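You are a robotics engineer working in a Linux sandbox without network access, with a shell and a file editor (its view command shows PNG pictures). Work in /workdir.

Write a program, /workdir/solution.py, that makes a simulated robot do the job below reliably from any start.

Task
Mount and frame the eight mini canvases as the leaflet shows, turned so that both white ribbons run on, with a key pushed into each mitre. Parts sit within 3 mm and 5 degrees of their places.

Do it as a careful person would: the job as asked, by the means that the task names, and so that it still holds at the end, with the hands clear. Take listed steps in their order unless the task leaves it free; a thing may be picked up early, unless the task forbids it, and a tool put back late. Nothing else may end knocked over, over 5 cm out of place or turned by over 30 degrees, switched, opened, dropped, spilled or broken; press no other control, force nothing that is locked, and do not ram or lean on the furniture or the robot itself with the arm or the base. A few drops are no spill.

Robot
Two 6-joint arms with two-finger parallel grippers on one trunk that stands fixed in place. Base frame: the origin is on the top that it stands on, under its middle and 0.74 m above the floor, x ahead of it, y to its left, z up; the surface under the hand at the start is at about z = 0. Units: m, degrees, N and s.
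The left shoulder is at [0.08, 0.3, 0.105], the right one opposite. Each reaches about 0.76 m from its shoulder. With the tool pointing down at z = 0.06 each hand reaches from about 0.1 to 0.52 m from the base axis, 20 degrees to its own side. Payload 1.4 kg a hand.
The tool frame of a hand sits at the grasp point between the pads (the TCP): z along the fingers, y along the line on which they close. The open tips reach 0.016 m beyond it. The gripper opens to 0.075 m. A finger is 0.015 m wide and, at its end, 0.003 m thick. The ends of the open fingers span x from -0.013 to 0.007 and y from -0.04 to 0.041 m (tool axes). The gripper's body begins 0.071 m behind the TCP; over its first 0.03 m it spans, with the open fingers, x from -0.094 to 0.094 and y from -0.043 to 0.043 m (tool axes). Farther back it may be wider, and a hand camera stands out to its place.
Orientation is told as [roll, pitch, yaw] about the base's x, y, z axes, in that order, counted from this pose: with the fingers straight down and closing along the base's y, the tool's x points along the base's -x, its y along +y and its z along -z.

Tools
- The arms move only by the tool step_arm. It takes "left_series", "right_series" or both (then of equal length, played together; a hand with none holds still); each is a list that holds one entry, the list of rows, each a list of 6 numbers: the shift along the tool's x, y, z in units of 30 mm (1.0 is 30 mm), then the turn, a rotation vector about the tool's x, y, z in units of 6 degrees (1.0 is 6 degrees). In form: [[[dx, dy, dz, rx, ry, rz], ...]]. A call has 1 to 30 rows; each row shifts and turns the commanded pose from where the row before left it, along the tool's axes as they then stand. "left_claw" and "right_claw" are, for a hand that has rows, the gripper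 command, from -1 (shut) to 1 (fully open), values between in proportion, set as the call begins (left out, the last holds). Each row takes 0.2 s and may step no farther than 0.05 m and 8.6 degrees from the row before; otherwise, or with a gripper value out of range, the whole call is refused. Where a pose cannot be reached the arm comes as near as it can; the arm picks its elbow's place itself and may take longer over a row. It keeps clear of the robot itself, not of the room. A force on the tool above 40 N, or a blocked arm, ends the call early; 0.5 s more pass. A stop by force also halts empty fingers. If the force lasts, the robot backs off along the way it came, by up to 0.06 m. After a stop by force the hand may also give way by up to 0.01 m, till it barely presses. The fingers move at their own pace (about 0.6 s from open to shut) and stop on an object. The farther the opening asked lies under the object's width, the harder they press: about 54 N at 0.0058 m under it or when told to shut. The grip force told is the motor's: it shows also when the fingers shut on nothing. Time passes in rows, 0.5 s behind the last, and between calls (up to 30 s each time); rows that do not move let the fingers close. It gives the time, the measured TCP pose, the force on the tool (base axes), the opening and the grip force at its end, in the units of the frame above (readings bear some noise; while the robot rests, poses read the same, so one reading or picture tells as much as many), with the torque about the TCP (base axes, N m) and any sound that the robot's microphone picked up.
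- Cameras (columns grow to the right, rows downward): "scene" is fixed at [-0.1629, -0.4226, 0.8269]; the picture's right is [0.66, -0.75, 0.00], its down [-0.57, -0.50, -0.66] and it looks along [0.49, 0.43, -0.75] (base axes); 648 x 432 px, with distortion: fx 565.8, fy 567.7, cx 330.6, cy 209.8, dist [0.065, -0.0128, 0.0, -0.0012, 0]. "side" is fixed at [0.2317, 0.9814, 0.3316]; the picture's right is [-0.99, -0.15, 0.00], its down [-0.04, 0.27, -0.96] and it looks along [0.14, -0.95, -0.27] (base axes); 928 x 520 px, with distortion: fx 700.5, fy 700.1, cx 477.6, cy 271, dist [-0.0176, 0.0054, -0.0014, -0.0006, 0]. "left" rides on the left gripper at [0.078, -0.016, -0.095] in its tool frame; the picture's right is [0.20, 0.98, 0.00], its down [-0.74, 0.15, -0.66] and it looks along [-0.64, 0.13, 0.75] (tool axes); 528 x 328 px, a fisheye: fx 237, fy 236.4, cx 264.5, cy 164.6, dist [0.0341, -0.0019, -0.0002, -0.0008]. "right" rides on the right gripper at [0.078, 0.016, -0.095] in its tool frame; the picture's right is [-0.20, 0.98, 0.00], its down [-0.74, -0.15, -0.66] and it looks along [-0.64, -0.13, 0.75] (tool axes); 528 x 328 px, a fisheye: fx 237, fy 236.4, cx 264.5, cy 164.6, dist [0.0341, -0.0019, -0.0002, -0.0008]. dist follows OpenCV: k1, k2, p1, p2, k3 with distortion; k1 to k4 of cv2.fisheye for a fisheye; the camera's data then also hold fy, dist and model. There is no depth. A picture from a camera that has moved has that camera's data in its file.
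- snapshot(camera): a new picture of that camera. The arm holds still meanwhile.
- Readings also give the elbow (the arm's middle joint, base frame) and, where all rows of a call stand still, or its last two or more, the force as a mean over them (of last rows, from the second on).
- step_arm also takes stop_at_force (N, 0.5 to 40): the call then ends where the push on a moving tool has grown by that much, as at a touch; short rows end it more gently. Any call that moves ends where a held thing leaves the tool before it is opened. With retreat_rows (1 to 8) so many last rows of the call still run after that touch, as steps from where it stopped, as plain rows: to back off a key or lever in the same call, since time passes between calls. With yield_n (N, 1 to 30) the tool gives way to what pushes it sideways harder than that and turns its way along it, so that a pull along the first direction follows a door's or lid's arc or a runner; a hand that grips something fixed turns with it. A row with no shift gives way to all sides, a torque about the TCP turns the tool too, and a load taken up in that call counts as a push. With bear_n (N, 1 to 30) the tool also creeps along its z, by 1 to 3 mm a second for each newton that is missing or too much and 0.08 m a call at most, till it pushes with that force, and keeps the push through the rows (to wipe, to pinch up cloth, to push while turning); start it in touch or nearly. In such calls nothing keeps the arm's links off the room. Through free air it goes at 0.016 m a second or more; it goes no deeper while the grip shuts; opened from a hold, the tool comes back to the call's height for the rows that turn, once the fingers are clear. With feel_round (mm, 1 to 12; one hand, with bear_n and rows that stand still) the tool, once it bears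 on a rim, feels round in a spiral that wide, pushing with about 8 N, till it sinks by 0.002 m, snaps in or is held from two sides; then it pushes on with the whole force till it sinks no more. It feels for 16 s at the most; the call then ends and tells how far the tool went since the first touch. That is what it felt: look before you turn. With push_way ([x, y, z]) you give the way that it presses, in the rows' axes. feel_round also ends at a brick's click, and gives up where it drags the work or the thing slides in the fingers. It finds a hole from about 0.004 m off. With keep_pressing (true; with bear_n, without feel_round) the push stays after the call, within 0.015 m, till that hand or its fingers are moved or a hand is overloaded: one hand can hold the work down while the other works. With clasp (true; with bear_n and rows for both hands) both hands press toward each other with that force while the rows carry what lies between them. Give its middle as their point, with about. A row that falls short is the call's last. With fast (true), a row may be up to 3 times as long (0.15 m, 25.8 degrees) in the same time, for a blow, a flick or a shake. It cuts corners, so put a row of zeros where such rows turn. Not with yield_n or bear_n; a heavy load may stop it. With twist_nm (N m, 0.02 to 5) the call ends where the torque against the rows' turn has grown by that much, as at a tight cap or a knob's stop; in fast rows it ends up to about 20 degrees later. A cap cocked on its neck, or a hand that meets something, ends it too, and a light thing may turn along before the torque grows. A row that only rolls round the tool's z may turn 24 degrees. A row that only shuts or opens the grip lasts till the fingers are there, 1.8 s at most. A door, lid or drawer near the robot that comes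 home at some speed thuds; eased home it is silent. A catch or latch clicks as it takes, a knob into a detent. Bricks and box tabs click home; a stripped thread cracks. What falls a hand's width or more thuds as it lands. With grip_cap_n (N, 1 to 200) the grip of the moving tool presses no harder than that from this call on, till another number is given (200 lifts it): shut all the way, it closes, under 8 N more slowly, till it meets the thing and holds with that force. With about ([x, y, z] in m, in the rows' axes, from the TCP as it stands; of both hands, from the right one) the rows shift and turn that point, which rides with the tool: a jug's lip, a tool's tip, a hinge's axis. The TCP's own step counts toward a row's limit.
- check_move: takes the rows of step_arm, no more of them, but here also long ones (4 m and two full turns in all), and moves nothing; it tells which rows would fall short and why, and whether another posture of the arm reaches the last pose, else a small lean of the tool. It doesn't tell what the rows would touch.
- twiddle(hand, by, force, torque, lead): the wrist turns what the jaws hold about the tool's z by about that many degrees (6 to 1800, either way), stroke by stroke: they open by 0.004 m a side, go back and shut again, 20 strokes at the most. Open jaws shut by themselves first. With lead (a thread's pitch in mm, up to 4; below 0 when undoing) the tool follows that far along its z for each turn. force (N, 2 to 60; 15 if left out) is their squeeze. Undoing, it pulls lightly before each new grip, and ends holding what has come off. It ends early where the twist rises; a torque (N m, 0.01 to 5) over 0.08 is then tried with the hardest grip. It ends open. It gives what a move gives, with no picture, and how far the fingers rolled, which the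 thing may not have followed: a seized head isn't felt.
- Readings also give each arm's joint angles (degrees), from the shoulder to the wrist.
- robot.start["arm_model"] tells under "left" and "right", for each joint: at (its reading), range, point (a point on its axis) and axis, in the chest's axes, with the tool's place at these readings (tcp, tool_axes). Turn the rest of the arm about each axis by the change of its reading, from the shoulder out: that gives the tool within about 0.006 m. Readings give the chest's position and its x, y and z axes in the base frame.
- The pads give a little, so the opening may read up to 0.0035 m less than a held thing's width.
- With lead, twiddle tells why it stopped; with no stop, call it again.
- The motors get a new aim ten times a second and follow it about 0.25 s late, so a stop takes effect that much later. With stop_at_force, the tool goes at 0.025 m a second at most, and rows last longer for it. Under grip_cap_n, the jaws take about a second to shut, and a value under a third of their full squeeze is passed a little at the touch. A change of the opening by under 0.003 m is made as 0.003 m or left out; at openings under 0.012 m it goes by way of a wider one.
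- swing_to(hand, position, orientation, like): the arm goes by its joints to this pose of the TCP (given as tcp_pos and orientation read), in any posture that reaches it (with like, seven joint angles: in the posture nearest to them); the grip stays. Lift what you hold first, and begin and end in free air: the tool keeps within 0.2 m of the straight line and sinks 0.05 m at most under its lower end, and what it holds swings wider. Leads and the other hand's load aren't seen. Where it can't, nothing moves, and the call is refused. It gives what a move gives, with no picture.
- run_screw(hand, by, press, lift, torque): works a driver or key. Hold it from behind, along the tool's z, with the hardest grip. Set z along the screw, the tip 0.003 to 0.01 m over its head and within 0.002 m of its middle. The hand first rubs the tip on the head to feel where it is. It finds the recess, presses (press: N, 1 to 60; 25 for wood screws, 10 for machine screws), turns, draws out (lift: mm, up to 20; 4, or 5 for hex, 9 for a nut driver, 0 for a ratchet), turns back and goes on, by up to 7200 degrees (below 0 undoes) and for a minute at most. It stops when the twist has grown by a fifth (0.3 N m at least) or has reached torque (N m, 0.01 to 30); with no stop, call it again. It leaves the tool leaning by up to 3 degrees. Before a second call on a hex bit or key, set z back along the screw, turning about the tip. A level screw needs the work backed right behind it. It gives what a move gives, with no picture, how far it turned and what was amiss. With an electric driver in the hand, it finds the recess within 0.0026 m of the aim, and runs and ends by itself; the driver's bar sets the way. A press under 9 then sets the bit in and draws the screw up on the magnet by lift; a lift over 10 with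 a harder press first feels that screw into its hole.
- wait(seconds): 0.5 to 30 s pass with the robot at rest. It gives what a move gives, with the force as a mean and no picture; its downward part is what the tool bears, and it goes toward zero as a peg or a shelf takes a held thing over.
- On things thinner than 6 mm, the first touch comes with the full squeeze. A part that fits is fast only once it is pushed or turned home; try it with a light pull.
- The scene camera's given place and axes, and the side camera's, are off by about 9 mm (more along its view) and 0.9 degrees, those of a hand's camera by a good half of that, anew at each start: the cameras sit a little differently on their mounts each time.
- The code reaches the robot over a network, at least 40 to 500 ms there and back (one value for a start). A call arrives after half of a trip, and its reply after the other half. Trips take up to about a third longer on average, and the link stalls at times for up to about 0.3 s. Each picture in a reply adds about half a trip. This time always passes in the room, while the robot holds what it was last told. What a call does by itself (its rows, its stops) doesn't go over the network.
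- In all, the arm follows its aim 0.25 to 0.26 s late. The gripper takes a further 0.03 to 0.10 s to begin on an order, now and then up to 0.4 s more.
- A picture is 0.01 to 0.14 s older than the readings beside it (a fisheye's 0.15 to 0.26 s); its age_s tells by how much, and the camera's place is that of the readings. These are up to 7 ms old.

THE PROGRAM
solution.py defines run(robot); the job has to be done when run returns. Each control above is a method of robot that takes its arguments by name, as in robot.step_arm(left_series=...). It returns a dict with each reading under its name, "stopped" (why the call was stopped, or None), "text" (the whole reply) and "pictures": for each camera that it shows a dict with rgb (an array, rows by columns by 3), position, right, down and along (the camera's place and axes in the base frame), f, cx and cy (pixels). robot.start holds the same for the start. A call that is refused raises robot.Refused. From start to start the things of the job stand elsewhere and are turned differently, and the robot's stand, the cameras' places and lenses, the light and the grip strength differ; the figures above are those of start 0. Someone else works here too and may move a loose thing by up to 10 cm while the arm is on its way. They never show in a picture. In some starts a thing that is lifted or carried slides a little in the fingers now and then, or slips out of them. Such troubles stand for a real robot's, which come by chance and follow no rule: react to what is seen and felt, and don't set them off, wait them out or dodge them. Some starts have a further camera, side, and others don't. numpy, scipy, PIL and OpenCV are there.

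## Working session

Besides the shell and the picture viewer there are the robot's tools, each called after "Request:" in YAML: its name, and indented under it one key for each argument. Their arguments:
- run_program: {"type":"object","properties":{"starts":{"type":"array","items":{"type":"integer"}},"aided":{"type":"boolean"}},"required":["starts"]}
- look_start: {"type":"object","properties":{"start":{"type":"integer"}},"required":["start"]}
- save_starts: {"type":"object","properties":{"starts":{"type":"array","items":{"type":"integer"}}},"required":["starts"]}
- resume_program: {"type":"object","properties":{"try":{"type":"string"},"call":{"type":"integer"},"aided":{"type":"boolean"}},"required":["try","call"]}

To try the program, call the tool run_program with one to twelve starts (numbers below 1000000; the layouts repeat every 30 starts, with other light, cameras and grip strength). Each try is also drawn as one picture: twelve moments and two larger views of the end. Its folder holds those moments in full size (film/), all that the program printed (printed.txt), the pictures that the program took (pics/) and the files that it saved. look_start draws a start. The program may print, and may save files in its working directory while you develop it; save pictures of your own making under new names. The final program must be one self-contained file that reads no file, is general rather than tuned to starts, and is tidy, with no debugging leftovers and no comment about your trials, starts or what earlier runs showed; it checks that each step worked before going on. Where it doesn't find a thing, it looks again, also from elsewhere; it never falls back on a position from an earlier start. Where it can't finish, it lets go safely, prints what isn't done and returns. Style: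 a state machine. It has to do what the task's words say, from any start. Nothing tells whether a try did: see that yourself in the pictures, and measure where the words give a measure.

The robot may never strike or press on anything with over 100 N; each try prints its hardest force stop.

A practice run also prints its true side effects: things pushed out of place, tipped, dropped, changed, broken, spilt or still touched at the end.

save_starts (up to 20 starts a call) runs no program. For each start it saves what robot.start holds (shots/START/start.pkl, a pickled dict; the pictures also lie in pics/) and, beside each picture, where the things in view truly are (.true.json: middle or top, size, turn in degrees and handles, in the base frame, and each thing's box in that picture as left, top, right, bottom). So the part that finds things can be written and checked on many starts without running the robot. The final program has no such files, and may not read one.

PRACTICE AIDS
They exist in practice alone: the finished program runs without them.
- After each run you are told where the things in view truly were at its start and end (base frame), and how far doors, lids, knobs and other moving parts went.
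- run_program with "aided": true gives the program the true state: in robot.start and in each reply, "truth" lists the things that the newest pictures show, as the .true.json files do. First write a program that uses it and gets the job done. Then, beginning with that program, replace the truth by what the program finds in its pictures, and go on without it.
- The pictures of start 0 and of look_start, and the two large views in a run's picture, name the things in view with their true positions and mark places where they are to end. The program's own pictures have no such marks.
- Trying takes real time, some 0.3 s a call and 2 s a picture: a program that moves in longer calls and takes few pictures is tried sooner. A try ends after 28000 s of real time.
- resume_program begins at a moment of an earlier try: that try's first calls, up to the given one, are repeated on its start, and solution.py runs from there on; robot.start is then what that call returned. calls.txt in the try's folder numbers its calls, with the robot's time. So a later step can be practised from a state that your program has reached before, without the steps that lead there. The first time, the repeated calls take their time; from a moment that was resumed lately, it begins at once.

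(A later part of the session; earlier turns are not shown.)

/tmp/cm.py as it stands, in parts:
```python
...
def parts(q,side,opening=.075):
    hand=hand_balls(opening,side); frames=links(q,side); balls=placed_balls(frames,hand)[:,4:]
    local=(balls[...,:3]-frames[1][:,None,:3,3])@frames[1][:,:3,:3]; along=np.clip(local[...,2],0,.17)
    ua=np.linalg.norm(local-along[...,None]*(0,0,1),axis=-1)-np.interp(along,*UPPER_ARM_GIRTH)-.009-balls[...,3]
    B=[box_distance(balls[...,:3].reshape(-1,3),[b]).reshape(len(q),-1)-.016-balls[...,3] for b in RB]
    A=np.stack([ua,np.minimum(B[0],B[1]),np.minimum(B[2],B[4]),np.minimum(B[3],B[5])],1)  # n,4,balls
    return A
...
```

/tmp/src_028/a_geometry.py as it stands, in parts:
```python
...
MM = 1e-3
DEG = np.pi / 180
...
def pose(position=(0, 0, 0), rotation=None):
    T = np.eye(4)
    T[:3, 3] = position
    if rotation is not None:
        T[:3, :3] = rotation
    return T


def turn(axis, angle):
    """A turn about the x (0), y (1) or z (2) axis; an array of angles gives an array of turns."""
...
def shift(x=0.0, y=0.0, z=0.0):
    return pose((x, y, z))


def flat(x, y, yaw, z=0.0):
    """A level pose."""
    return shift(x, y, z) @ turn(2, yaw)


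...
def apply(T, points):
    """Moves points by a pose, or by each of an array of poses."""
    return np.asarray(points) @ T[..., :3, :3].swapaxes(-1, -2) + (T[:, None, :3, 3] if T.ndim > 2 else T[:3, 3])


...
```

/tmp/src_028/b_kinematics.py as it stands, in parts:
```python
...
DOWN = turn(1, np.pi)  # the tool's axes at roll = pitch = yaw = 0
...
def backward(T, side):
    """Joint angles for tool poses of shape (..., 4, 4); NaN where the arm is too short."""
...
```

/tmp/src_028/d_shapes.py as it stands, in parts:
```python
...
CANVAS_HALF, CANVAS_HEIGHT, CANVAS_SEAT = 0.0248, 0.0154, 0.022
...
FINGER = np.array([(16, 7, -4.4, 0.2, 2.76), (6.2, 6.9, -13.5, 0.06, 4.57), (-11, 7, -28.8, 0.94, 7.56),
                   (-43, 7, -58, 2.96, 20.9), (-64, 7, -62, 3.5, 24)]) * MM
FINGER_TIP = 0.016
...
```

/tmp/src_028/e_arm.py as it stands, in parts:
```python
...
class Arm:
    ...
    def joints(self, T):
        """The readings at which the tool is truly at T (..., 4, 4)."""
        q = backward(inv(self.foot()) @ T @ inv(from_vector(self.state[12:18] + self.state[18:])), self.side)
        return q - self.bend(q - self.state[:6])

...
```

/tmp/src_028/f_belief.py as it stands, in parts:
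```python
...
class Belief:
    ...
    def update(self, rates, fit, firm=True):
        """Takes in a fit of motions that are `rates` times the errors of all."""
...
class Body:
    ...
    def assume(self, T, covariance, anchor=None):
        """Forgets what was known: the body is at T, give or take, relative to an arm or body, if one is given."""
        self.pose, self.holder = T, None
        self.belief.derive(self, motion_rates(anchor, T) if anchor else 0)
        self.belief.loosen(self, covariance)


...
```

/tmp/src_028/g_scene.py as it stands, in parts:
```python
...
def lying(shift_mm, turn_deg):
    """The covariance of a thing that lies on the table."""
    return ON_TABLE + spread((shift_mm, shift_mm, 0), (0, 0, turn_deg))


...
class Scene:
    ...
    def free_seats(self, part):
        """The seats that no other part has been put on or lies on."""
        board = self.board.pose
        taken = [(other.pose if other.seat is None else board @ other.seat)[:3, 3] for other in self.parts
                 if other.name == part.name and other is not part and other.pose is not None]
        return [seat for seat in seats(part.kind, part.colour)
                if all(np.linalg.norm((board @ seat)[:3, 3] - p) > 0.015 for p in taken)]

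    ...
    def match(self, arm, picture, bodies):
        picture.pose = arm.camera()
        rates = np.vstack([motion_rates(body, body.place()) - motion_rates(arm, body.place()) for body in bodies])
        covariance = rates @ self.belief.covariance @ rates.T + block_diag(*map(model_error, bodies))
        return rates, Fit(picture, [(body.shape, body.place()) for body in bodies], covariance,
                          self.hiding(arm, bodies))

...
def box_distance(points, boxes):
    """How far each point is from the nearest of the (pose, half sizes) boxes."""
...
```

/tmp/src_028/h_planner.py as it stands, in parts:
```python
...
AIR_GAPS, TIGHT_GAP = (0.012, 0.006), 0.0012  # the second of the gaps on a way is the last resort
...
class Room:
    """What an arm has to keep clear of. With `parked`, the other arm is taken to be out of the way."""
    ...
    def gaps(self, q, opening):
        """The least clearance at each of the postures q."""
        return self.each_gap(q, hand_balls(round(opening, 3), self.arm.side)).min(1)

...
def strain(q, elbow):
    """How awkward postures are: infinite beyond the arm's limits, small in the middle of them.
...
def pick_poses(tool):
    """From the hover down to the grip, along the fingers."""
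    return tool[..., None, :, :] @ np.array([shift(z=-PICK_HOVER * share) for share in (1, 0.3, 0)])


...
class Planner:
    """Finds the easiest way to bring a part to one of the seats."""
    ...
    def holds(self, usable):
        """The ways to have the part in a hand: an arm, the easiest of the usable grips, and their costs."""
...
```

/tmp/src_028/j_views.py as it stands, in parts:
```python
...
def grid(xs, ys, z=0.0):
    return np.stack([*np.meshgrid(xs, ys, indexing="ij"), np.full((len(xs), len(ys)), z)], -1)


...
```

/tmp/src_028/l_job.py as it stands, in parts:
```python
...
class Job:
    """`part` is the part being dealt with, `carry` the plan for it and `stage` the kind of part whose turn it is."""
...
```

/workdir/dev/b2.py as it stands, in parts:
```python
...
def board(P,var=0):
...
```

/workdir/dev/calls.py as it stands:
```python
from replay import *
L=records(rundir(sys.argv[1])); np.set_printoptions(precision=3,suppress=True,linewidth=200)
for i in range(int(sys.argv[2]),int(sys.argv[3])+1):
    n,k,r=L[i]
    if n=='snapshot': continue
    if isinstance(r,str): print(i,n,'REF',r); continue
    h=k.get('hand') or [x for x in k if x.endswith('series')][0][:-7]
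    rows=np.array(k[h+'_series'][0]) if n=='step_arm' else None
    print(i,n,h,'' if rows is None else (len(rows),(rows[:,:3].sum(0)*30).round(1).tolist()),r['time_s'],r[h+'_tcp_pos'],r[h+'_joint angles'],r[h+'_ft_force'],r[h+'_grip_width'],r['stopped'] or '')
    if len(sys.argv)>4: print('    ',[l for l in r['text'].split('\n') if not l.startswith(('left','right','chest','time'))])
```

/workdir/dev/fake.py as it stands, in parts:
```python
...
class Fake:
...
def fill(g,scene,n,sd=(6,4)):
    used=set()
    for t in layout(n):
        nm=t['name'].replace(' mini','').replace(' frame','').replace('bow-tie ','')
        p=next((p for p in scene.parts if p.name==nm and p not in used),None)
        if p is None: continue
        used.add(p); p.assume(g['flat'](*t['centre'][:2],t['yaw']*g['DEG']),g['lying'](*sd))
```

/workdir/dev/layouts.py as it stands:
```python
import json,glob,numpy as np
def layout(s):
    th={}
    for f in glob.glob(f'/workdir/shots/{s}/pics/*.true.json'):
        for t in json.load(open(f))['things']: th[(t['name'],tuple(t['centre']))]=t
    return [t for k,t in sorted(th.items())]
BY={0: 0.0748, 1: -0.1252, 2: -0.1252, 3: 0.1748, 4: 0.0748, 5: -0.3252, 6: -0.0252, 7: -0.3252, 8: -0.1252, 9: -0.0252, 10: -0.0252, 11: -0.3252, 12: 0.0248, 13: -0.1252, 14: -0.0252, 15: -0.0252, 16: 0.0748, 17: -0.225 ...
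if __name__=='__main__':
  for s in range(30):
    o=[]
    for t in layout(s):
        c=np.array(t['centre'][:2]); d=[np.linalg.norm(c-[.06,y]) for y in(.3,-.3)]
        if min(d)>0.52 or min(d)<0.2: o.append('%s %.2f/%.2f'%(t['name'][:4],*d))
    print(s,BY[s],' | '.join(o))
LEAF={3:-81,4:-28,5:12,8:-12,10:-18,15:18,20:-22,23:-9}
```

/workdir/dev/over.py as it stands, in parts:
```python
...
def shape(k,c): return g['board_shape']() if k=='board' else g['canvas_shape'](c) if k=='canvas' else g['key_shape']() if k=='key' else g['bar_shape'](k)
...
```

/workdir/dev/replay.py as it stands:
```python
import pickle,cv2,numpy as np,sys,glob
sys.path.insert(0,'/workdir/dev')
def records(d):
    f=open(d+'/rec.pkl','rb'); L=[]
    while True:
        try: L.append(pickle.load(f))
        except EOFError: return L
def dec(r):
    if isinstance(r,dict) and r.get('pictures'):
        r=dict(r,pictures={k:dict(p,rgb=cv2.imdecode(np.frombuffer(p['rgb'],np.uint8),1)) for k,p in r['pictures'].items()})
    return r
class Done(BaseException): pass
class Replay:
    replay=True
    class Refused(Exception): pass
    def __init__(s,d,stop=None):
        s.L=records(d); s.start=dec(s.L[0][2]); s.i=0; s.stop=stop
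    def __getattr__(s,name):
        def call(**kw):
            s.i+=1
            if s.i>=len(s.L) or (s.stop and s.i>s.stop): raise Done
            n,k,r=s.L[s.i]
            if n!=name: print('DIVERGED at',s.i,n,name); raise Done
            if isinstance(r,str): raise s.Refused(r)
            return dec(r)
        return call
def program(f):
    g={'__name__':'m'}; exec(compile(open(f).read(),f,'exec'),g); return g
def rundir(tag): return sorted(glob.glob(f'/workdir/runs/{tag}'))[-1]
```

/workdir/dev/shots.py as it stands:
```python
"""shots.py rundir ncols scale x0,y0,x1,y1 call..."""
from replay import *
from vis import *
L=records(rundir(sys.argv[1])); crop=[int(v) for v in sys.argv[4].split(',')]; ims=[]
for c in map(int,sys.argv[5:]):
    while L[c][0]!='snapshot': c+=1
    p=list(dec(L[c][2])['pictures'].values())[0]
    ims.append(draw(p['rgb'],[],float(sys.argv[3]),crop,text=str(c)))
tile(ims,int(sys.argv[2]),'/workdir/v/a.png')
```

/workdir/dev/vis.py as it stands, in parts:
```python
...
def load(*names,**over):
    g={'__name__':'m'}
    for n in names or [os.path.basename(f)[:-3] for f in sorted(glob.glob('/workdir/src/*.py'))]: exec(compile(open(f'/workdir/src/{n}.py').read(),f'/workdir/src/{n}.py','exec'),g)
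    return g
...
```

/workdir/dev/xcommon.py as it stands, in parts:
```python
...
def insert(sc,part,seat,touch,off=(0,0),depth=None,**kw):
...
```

View /workdir/v/a.png

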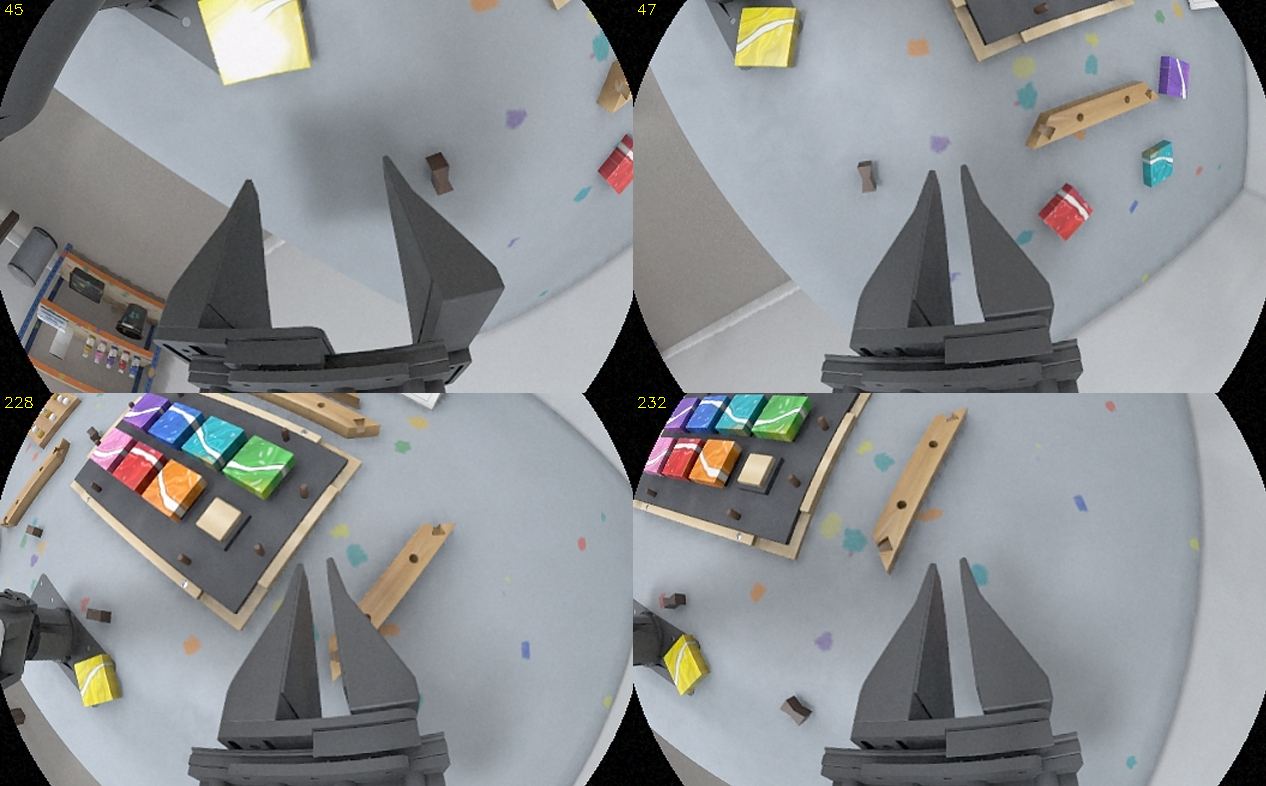

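```bash
cd /workdir && sed -n '/^\[33[0-9] /,/^\[45[0-9] /p' runs/028_start192/out.txt | cut -c1-170 | head -90; cd dev;  export OMP_NUM_THREADS=1 OPENBLAS_NUM_THREADS=1; python calls.py 028_start190 208 212 t; grep -A8 -B4 '!!' ../runs/028_start190/out.txt | cut -c1-170
```

```text
[330 534s] descend -> grip [-0.19  1.86 -0.80 -0.08  0.10 -0.37] 
[331 536s] grip -> lift 0.0256 
[333 539s] lift -> bring  
[335 543s] !! bring Interrupted stopped in row 8 (left hand): the held thing left the tool; the commanded pose is now the measured one
[337 544s]    LOST long bar True
[337 544s] recover -> search  
[339 548s] search -> search missing long 
[341 552s] search -> search missing long 
[343 556s] search -> search missing long 
[345 560s] search -> search missing long 
[347 563s] search -> search missing long 
[349 568s]    found long bar (0.253 0.106 0.039 y83 t12) fallen roll 0
[349 568s] search -> search missing  
[349 568s] choose -> examine  
[351 574s] examine -> choose  
[351 574s] choose -> examine  
[353 578s] examine -> choose  
[353 578s] choose -> examine  
[355 582s] examine -> choose  
[355 582s] choose -> examine  
[357 586s] examine -> choose  
[357 586s] choose -> approach long bar (0.253 0.106 0.039 y83 t12) left cost 1.75 pitch 10 seat (0.403 0.026 0.014 y-90 t0) sb2 
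[360 591s]    LOST long bar False
[360 591s] approach -> search  
[362 594s] search -> search missing long 
[364 597s] search -> search missing long 
[366 602s] search -> search missing long 
[368 608s] search -> search missing long 
[370 611s] search -> search missing long 
[372 616s] search -> search missing long 
[374 622s] search -> search missing long 
[378 634s] search -> search missing long 
[378 634s] choose -> search  
[380 638s]    found long bar (0.253 0.070 0.038 y84 t12) fallen roll 3
[380 638s] search -> search missing  
[380 638s] choose -> examine  
[382 644s] examine -> choose  
[382 644s] choose -> examine  
[385 652s] examine -> choose  
[385 652s] choose -> examine  
[387 655s] examine -> choose  
[387 655s] choose -> examine  
[389 658s] examine -> choose  
[389 658s] choose -> approach long bar (0.254 0.067 0.029 y84 t12) right cost 11.11 pitch 10 STAGE (0.086 -0.020 0.010 y61 t48) sb6 roll3 
[393 672s]    LOST long bar False
[393 672s] approach -> search  
[395 676s]    found long bar (0.245 0.011 0.034 y84 t6) fallen roll 1
[395 676s] search -> search missing  
[395 676s] choose -> examine  
[397 682s] examine -> choose  
[397 682s] choose -> examine  
[401 694s] examine -> choose  
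[401 694s] choose -> examine  
[403 698s] examine -> choose  
[403 698s] choose -> examine  
[405 701s] examine -> choose  
[405 701s] choose -> approach long bar (0.245 0.011 0.034 y84 t6) left cost 11.04 pitch 10 STAGE (0.171 -0.095 0.010 y90 t48) sb7 roll1 
[408 714s]    mitres long bar -13
[408 714s]    LOST long bar False
[408 714s] approach -> search  
[410 718s] search -> search missing long 
[412 724s]    found long bar (0.247 0.098 0.040 y-96 t4) fallen roll 0
[412 724s]    mitres long bar -6
[412 724s] search -> search missing  
[412 724s] choose -> examine  
[414 731s] examine -> choose  
[414 731s] choose -> examine  
[416 735s] examine -> choose  
[416 735s] choose -> examine  
[418 740s] examine -> choose  
[418 740s] choose -> examine  
[420 744s] examine -> choose  
[420 744s] choose -> approach long bar (0.247 0.098 0.040 y-96 t4) left cost 0.85 pitch 10 seat (0.403 0.026 0.014 y-90 t0) sb8 
[423 751s]    LOST long bar False
[423 751s] approach -> search  
[425 756s] search -> search missing long 
[427 759s]    found long bar (0.243 0.025 0.037 y-96 t6) fallen roll 0
[427 759s]    slot long bar roll 0 0.0+1.0
[427 759s] search -> search missing  
[427 759s] choose -> approach long bar (0.243 0.025 0.037 y-96 t6) left cost 0.52 pitch 10 seat (0.403 0.026 0.014 y-90 t0) sb9 
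[430 769s] approach -> descend [  1.04  -0.29 -49.24   0.83   0.22  -0.67] 
[432 772s] descend -> grip [ 0.41  0.14 -1.25  0.14  0.16  0.08] 
[433 774s] grip -> lift 0.0256 
[435 776s] lift -> bring  
[437 779s] bring -> aim long bar (0.400 0.029 0.052 y-90 t1) left cost 0.06 pitch 10 seat (0.403 0.026 0.014 y-90 t0) sb9 
[450 792s] aim -> ease_in [-0.74 -0.71  9.78 -0.82  0.46  0.02] m0 n4 [-1.4  0.2  0.2] 
208 step_arm right (6, [1.4, 1.7, 45.0]) 377.6 [0.0683, 0.1512, 0.0517] [80.4, 33.1, 0.0, 81.0, 60.9, 81.0, 108.0] [1.3, -0.3, 1.4] 0.0582 
     []
210 step_arm right (3, [6.4, 1.9, -23.5]) 378.7 [0.0671, 0.15, 0.0493] [80.5, 33.0, 0.0, 81.6, 60.5, 81.0, 108.0] [1.0, 2.0, 0.2] 0.0582 
     []
211 swing_to right  379.6 [0.0675, 0.1498, 0.0491] [80.5, 33.0, 0.0, 81.6, 60.6, 81.0, 107.9] [0.5, 0.0, 1.0] 0.0582 
     []
212 swing_to left  380.5 [0.2769, 0.3004, 0.2596] [-0.2, -30.1, 0.0, 100.3, 70.2, 89.8, -0.3] [-0.1, -0.9, -1.0] 0.0561 
     []
[199 362s] press -> release [ 0.40 -0.29  0.18 -0.04 -0.29 -0.08] m0 n0 [4.1 5.3 1.3] 
[202 365s] release -> choose [ 0.40 -0.27  0.31  0.07 -0.21 -0.14] m0 n0 [-2.2 -1.8 -2.9] 
[202 365s] choose -> approach green canvas (0.067 0.141 0.000 y-119 t0) right cost 1.26 pitch 10 seat (0.353 -0.123 0.022 y-90 t0) sb0 
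[207 375s] approach -> descend [ -0.40  -2.43 -50.35   0.36  -0.09   0.60] 
[211 380s] !! descend Interrupted the arm fell short or lost its load
[214 383s] recover -> search  
[214 383s] choose -> approach green canvas (0.067 0.141 -0.000 y-118 t0) left cost 1.10 pitch 0 STAGE (0.135 0.062 0.003 y-47 t0) sb1 
[218 394s] approach -> descend [ -2.51   0.27 -50.98   0.15  -0.26  -0.78] 
[222 399s] descend -> grip [-0.04 -0.35 -0.31 -0.05 -0.05 -0.14] 
[223 401s] grip -> lift 0.0492 
[225 403s] lift -> bring  
[227 409s] bring -> set_down green canvas (0.135 0.063 0.044 y-47 t0) left cost 0.83 pitch 1 STAGE (0.135 0.062 0.003 y-47 t0) sb1 
[231 416s] set_down -> choose  
```

```bash
cd /workdir/dev && export OMP_NUM_THREADS=1 OPENBLAS_NUM_THREADS=1 && python - <<'E'
from replay import *
L=records(rundir('028_start190')); print(L[210][2]['text'])
E
python shots.py 028_start192 3 0.9 0,0,528,328 339 341 343 345 349 351 360 380 395 412 427 430; cat fv.py vis.py
```

```text
time_s: 378.7
left_tcp_pos: [0.2769, 0.3009, 0.2597]
left_orientation: [0.0, -39.6, -0.1]
left_ft_force: [1.0, 0.5, 1.7]
left_moment: [0.0, 0.04, 0.08]
left_grip_width: 0.0561
left_gripper_force: 0.0
left_joint angles: [-0.4, -30.2, 0.0, 100.4, 70.2, 89.7, -0.4]
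left_elbow: [-0.0529, 0.299, 0.3331]
right_tcp_pos: [0.0671, 0.15, 0.0493]
right_orientation: [2.0, 10.0, -26.9]
right_ft_force: [1.0, 2.0, 0.2]
right_moment: [-0.09, 0.04, 0.03]
right_grip_width: 0.0582
right_gripper_force: 0.1
right_joint angles: [80.5, 33.0, 0.0, 81.6, 60.5, 81.0, 108.0]
right_elbow: [0.0871, -0.1391, 0.3269]
right hand out of reach, approached as far as the arm can: row 1 (row 1: the arm would meet the robot's body; short by 0.009 m and 1.0 degrees)
right joints allow a turn about the tool's z of: [0.0, 0.0]
chest position: [-0.0, 0.0, 0.105]
chest axes: [[1.0, 0.0, 0.0], [0.0, 1.0, 0.0], [0.0, 0.0, 1.0]]
"""fv.py ncols scale w h tag:call[:partname]... : fit of the part in hand/at hand, cropped round it"""
from snap import *
from vis import *
g=load(); globals().update(g)
Ms={}; ims=[]; w,h=int(sys.argv[3]),int(sys.argv[4])
for a in sys.argv[5:]:
    tag,c,*nm=a.split(':'); c=int(c); M=Ms[tag]=Ms.get(tag) or Moments(g,tag)
    while c not in M.S: c+=1
    sc,arm,pic,part,st=M.at(c)
    bodies=sc.nearby(arm) if nm==['all'] else [part]
    _,fit=sc.match(arm,pic,bodies); u=pic.pixels(apply(part.place(),[(0,0,.008)]))[0]
    x0,y0=max(0,int(u[0]-w/2)),max(0,int(u[1]-h/2))
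    ims.append(draw(pic.rgb,[] if nm==['raw'] else dots(fit),float(sys.argv[2]),(x0,y0,x0+w,y0+h),text=a.split('_')[1]+' %.2f'%fit.shares[bodies.index(part)]))
tile(ims,int(sys.argv[1]),'/workdir/v/a.png')
import pickle,sys,glob,os
def load(*names,**over):
    g={'__name__':'m'}
    for n in names or [os.path.basename(f)[:-3] for f in sorted(glob.glob('/workdir/src/*.py'))]: exec(compile(open(f'/workdir/src/{n}.py').read(),f'/workdir/src/{n}.py','exec'),g)
    return g
import cv2,numpy as np
def dots(fit):
    return [(o.place(fit.pose(i))[0],fit.errors.get(i,np.zeros(len(o.points)))) for i,o in fit.outlines.items()]
def draw(rgb,D,scale=3,crop=None,gamma=.7,text=''):
    im=(255*(np.clip(rgb,0,255)/255)**gamma).astype(np.uint8)
    im=cv2.resize(im,None,fx=scale,fy=scale,interpolation=cv2.INTER_CUBIC)
    for px,er in D:
        for p,e in zip(px,er):
            cv2.circle(im,tuple(int(v) for v in np.round(((p+.5)*scale-.5)*16)),16 if scale<3 else 20,(0,255,0) if abs(e)<1 else (255,0,0),-1,cv2.LINE_AA,4)
    if crop: im=im[max(0,int(crop[1]*scale)):int(crop[3]*scale),max(0,int(crop[0]*scale)):int(crop[2]*scale)]
    im=np.ascontiguousarray(im[...,::-1])
    if text: cv2.putText(im,text,(3,14),0,.5,(0,0,0),3); cv2.putText(im,text,(3,14),0,.5,(0,255,255),1)
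    return im
def tile(ims,n,fn):
    h=max(i.shape[0] for i in ims); w=max(i.shape[1] for i in ims)
    ims=[cv2.copyMakeBorder(i,0,h-i.shape[0],0,w-i.shape[1],0) for i in ims]
    while len(ims)%n: ims.append(ims[0]*0)
    cv2.imwrite(fn,np.vstack([np.hstack(ims[i:i+n]) for i in range(0,len(ims),n)]))
```

View /workdir/v/a.png

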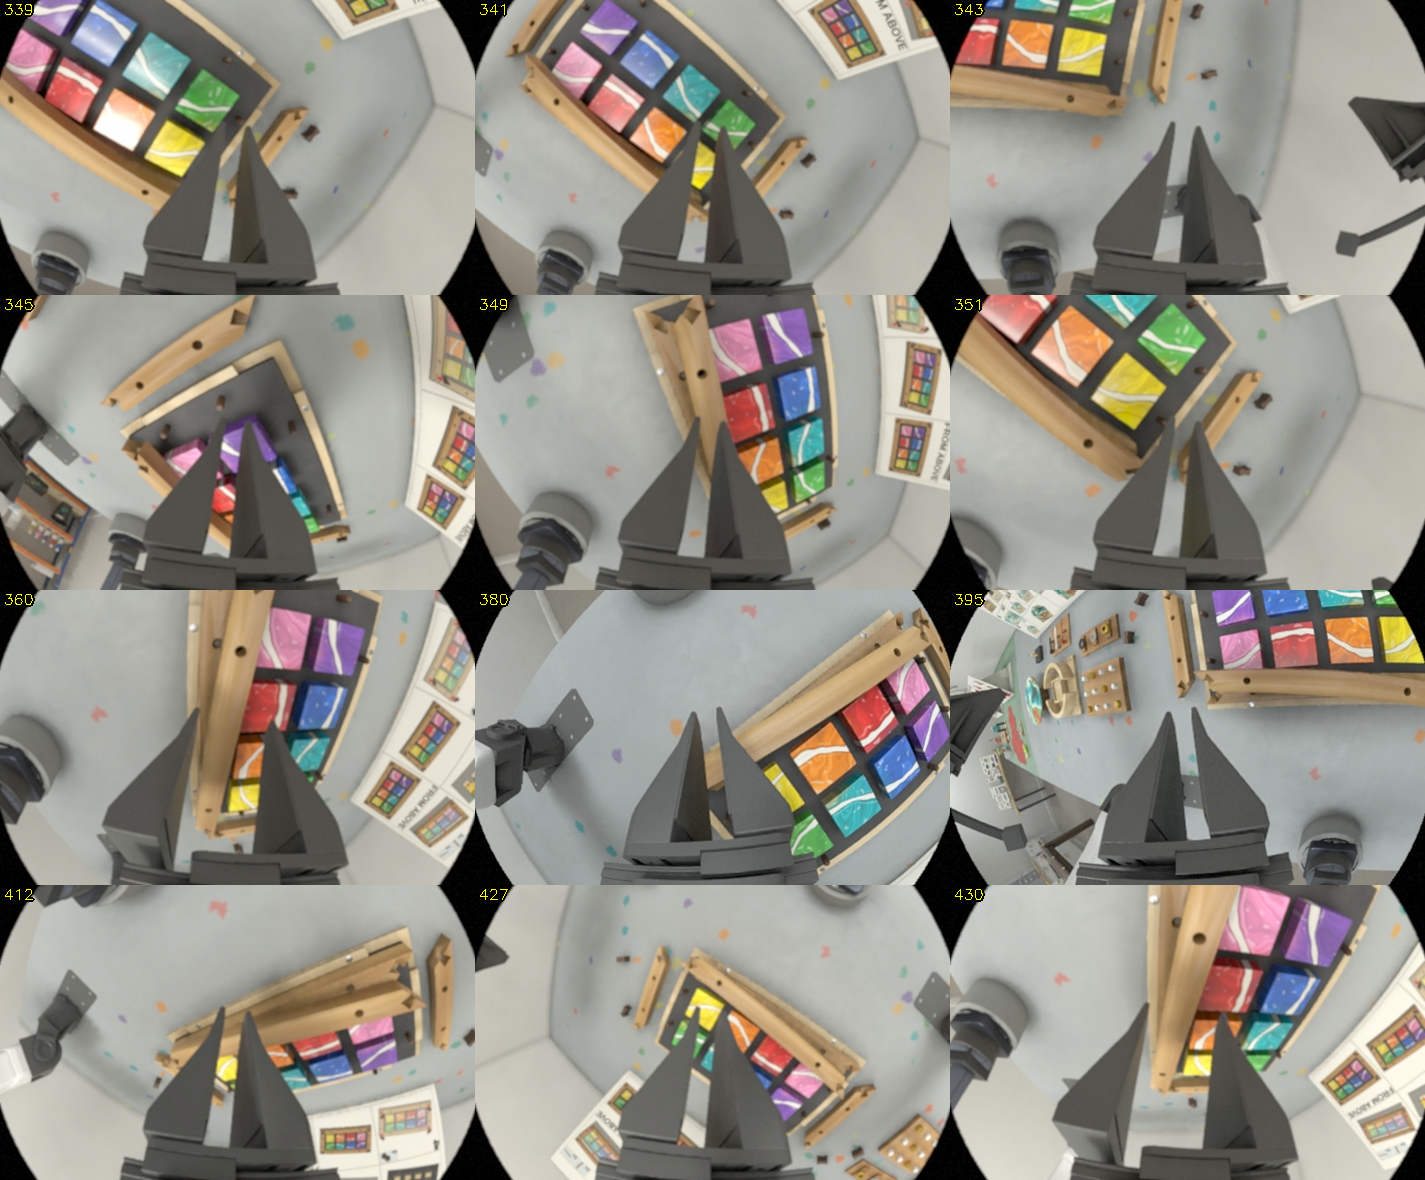

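```bash
cd /workdir/dev && cat fake.py; cat > moved.py <<'E'
"""where a moved canvas cannot be taken"""
from fake import *
import time
g=load(); globals().update(g); rng=np.random.default_rng(int(sys.argv[1]))
for s in range(int(sys.argv[1]),30,2):
    R=Fake(s); j=Job(R); sc=j.scene; sc.board.assume(flat(.271 if s==23 else .321,BY[s],0),lying(10,1)); sc.leaflet_places=(LEAF.get(s,0)+np.array([-3,3]))*MM; fill(g,sc,s); n=0; bad=[]
    for p in sc.parts[:8]:
        if p.pose is None: continue
        T0=p.pose
        for k in range(8):
            a,r=rng.uniform(0,6.283),rng.uniform(0.06,0.1); T=shift(r*np.cos(a),r*np.sin(a))@T0
            room=Room(sc,sc.arms[0],[p]); pts=apply(T,grid(*[np.linspace(-.025,.025,5)]*2,0.003).reshape(-1,3))
            if box_distance(pts,room.low[2:]+room.tall+room.robot[:2]+room.robot[2::2]).min()<0.008 or T[0,3]<-0.03: continue
            p.pose=T; n+=1
            if not any(Planner(sc,p,sc.free_seats(p),aw).holds(lambda q:np.ones(q.shape[:-2],bool)) for aw in (False,True)): bad.append('(%.2f %.2f)'%tuple(T[:2,3]))
        p.pose=T0
    print(s,BY[s],n,len(bad),*bad,flush=True)
E
export OMP_NUM_THREADS=1 OPENBLAS_NUM_THREADS=1; (timeout 570 python moved.py 0 > /tmp/b1.txt 2>&1 & timeout 570 python moved.py 1 > /tmp/b2.txt 2>&1; wait); cat /tmp/b1.txt /tmp/b2.txt
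```

```text
import sys; sys.path.insert(0,'/workdir/dev')
from vis import *
from layouts import layout,BY,LEAF
class Fake:
    class Refused(Exception): pass
    def __init__(s,n): s.start=pickle.load(open(f'/workdir/shots/{n}/start.pkl','rb'))
def true_by(n):
    L=[t for t in layout(n) if t['name']=='long frame bar']
    return BY[n]
def fill(g,scene,n,sd=(6,4)):
    used=set()
    for t in layout(n):
        nm=t['name'].replace(' mini','').replace(' frame','').replace('bow-tie ','')
        p=next((p for p in scene.parts if p.name==nm and p not in used),None)
        if p is None: continue
        used.add(p); p.assume(g['flat'](*t['centre'][:2],t['yaw']*g['DEG']),g['lying'](*sd))
0 0.0748 31 2 (0.07 0.21) (0.05 0.19)
2 -0.1252 32 2 (0.09 -0.38) (0.04 0.19)
4 0.0748 32 2 (0.06 0.38) (0.07 0.39)
6 -0.0252 33 0
8 -0.1252 24 0
10 -0.0252 25 0
12 0.0248 30 2 (0.07 -0.19) (0.07 -0.19)
14 -0.0252 33 0
16 0.0748 29 1 (0.10 0.39)
18 -0.2252 43 0
20 0.1748 34 0
22 -0.1252 23 3 (0.05 -0.37) (0.09 -0.40) (0.10 0.22)
24 0.1748 22 0
26 -0.1252 27 0
28 -0.0252 21 0
1 -0.1252 31 0
3 0.1748 17 1 (0.13 0.36)
5 -0.3252 24 2 (0.06 -0.39) (0.11 -0.39)
7 -0.3252 27 1 (0.07 -0.18)
9 -0.0252 30 2 (0.10 -0.23) (0.05 -0.21)
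11 -0.3252 33 1 (0.05 -0.42)
13 -0.1252 30 1 (0.05 0.19)
15 -0.0252 28 0
17 -0.2252 31 1 (0.04 -0.21)
19 0.0248 30 0
21 0.0748 28 1 (0.14 0.33)
23 0.1248 24 4 (0.06 0.40) (0.05 0.22) (0.08 0.22) (0.08 0.20)
25 0.1748 27 0
27 0.0248 30 2 (0.07 0.22) (0.11 0.37)
29 -0.3252 29 4 (0.68 -0.58) (0.70 -0.68) (0.68 -0.72) (0.68 -0.71)
```

```bash
cd /workdir && python - <<'E'
import glob,re,numpy as np
for f in sorted(glob.glob('runs/02[0-8]_*/out.txt')):
    if f[5:8] in('021','023','026'): continue
    first={}; 
    for l in open(f):
        m=re.match(r'\[(\d+) .*found (\w+ canvas) \((\S+) (\S+) \S+ y(\S+)',l)
        if m and 'fallen' not in l:
            p=np.array([float(m[3]),float(m[4]),float(m[5])])
            if m[2] in first and np.linalg.norm((p-first[m[2]])[:2])>0.02: print(f[5:-8],m[1],m[2],first[m[2]],p,'%.3f'%np.linalg.norm((p-first[m[2]])[:2]))
            first[m[2]]=p
E
```

```text
020_start63 181 teal canvas [ 4.92e-01 -8.30e-02  1.73e+02] [ 5.27e-01 -1.57e-01  1.68e+02] 0.082
020_start87 151 pink canvas [ 0.607  0.318 -8.   ] [0.659 0.3   0.   ] 0.055
022_start108 37 orange canvas [ 1.39e-01 -4.00e-03 -1.11e+02] [ 1.75e-01  7.50e-02 -9.50e+01] 0.087
022_start79 164 teal canvas [  0.599  -0.275 -71.   ] [  0.609  -0.349 -74.   ] 0.075
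022_start82 192 teal canvas [   0.58    -0.455 -142.   ] [   0.627   -0.517 -138.   ] 0.078
024_start132 146 purple canvas [  0.434  -0.306 157.   ] [  0.386  -0.298 163.   ] 0.049
024_start135 270 orange canvas [  0.171   0.349 -77.   ] [ 0.073  0.098 64.   ] 0.269
024_start144 48 orange canvas [  0.376   0.456 -26.   ] [  0.284   0.457 -28.   ] 0.092
025_start173 92 pink canvas [   0.379    0.413 -135.   ] [   0.45     0.469 -112.   ] 0.090
027_start182 196 purple canvas [ 0.16  -0.339 36.   ] [ 0.119 -0.404 36.   ] 0.077
027_start183 49 pink canvas [  0.375   0.455 114.   ] [  0.461   0.429 113.   ] 0.090
027_start196 50 yellow canvas [  0.196  -0.21  166.   ] [ 2.12e-01 -1.41e-01  1.71e+02] 0.071
028_start185 47 yellow canvas [ 3.90e-02 -4.58e-01  1.45e+02] [ 6.50e-02 -3.87e-01  1.43e+02] 0.076
```

```bash
cd /workdir/dev && cat > /tmp/t.py <<'E'
import sys; sys.path.insert(0,'/workdir/dev')
from fake import *
import re
g=load(); globals().update(g)
poses=[]
tips = np.array([(FINGER[0, i], 0, FINGER_TIP) for i in (1, 2)])
for x,y in itertools.product((-1,0,1),repeat=2):
  for yaw in range(0,360,30):
    for pitch in (0,-15,-30,-42,15,30,45):
        t=DOWN@turn(1,-pitch*DEG); tp=apply(t,tips); low=tp[tp[:,2].argmin()]
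        poses.append(shift(x*.019,y*.019,CANVAS_HEIGHT)@turn(2,yaw*DEG)@shift(*-low)@t)
poses=np.array(poses); rng=np.random.default_rng(0); ok=tot=0
for l in open('/tmp/b1.txt').readlines()+open('/tmp/b2.txt').readlines():
    s=int(l.split()[0]); P=re.findall(r'\((\S+) (\S+)\)',l)
    if not P: continue
    R=Fake(s); j=Job(R); sc=j.scene; sc.board.assume(flat(.271 if s==23 else .321,BY[s],0),lying(10,1)); sc.leaflet_places=(LEAF.get(s,0)+np.array([-3,3]))*MM
    p=sc.parts[0]; o=[]
    for x,y in P:
        p.assume(flat(float(x),float(y),rng.uniform(0,6.3)),lying(1,1)); n=0
        for arm in sc.arms:
            tools=pick_poses(p.pose@poses); q=arm.joints(tools); c=strain(q,backward(tools,arm.side)[...,2]).max(-1); a=np.isfinite(c)
            if a.any(): n+=(Room(sc,arm,[p],parked=True).gaps(q[a].reshape(-1,6),0).reshape(a.sum(),-1).min(1)>TIGHT_GAP).sum()
        o.append('(%s %s) %d'%(x,y,n)); ok+=n>0; tot+=1
    print(s,*o)
print(ok,tot)
E
export OMP_NUM_THREADS=1 OPENBLAS_NUM_THREADS=1; python /tmp/t.py; cat resume.py; ls
```

```text
0 (0.07 0.21) 0 (0.05 0.19) 51
2 (0.09 -0.38) 1 (0.04 0.19) 52
4 (0.06 0.38) 0 (0.07 0.39) 0
12 (0.07 -0.19) 29 (0.07 -0.19) 53
16 (0.10 0.39) 28
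22 (0.05 -0.37) 0 (0.09 -0.40) 27 (0.10 0.22) 25
3 (0.13 0.36) 34
5 (0.06 -0.39) 0 (0.11 -0.39) 36
7 (0.07 -0.18) 89
9 (0.10 -0.23) 9 (0.05 -0.21) 0
11 (0.05 -0.42) 87
13 (0.05 0.19) 46
17 (0.04 -0.21) 0
21 (0.14 0.33) 24
23 (0.06 0.40) 8 (0.05 0.22) 0 (0.08 0.22) 0 (0.08 0.20) 13
27 (0.07 0.22) 0 (0.11 0.37) 18
29 (0.68 -0.58) 0 (0.70 -0.68) 0 (0.68 -0.72) 0 (0.68 -0.71) 0
18 32
"""resume.py tag call state [extra.py] : solution.py that goes on from a snapshot of an earlier run (needs its snaps.pkl)"""
from replay import *
import base64,zlib
tag,call,state=sys.argv[1],int(sys.argv[2]),sys.argv[3]
d=rundir(tag); S=pickle.load(open(d+'/snaps.pkl','rb')); st=S[call]; L=records(d); start=dec(L[0][2])
start={k:v for k,v in start.items() if k not in('text','arm_model')}
start['pictures']={k:dict(p,rgb=np.zeros_like(p['rgb'])) for k,p in start['pictures'].items() if k in('left','right')}
blob=base64.b85encode(zlib.compress(pickle.dumps((st,start)))).decode()
src=''.join(open(f).read().rstrip('\n')+'\n\n\n' for f in sorted(glob.glob('/workdir/src/*.py')))
src+='''
import base64,zlib,pickle
_ST,_START=pickle.loads(zlib.decompress(base64.b85decode(%r)))
def _main(robot):
    robot.start=_START; st=_ST; j=Job(robot); sc=j.scene
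    sc.belief.covariance=st['cov'].copy(); sc.board.pose=st['board']; sc.leaflet_places=st['leaf']; arms={a.name:a for a in sc.arms}
    for a,v in zip(sc.arms,st['arms']): vars(a).update(v)
    for p,(T,seat,h) in zip(sc.parts,st['parts']):
        p.pose,p.seat,p.holder=T,seat,arms.get(h)
        if h: arms[h].load=p
    for p,r in zip(sc.parts,st.get('rolls',[])): p.lay(r)
    j.survey=sv=Survey(sc); sv.bare[:]=sv.map[...,1]<sc.board.pose[1,3]+.33
    j.part=None if st['part'] is None else sc.parts[st['part']]
    j.carry=Carry(0,arms[st['arm']],st['grip'],None if st['seat'] is None else sc.board.pose@st['seat'],st['seat'])
    j.stage=[p for p in sc.parts if p.seat is None][0].kind; j.looks_left=6
    if 'prepare' in globals(): prepare(j)
    j.wake=getattr(j,%r); j.run()
'''%(blob,state)
if len(sys.argv)>4: src+=open(sys.argv[4]).read()
src+=open('/workdir/dev/hooks.py').read()+open('/workdir/dev/harness.py').read()
open('/workdir/solution.py','w').write(src); compile(src,'s','exec'); print(d,st['stack'],len(src))
b1.py
b2.py
b3.py
b4.py
ba.py
base0.py
base1.py
bf.py
boards.pkl
boardtest.py
boardtest2.py
brief.py
build.py
bundle.py
c1.py
cal.pkl
cal.py
calls.py
camlag.py
col.pkl
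col.py
col2.py
conf.py
dep.py
dep2.py
desc.py
det.py
drops.py
e1.py
e2.py
e3.py
e4.py
e5.py
e6.py
e7.py
ed.py
f1.py
fa.py
fake.py
far1.py
far2.py
feas.py
ff.py
finger.pkl
fol.py
fp.py
fv.py
gone.py
hard.py
harness.py
held.py
hooks.py
keyf.py
kin0.py
lag.npy
layouts.py
leaf.py
leaf2.py
leaf3.py
m.py
mit.py
moved.py
near.py
nud.py
ov.py
over.py
p1.py
p2.py
plot.py
poses.pkl
q1.py
q2.py
q3.py
q4.py
replay.py
resume.py
roll.py
rolltest.py
rough.py
sc.pkl
sc.py
sc2.py
sc3.py
sc4.py
sc5.py
scenes.py
scp.pkl
shots.py
sim.py
slot.py
snap.py
states.py
stats.py
t1.py
t2.py
t3.py
t4.py
t5.py
t6.py
t7.py
t8.py
t9.py
unused.py
views.pkl
vis.py
ways.py
why.py
x1.py
x2.py
x3.py
x4.py
x5.py
x6.py
xcommon.py
y1.py
```

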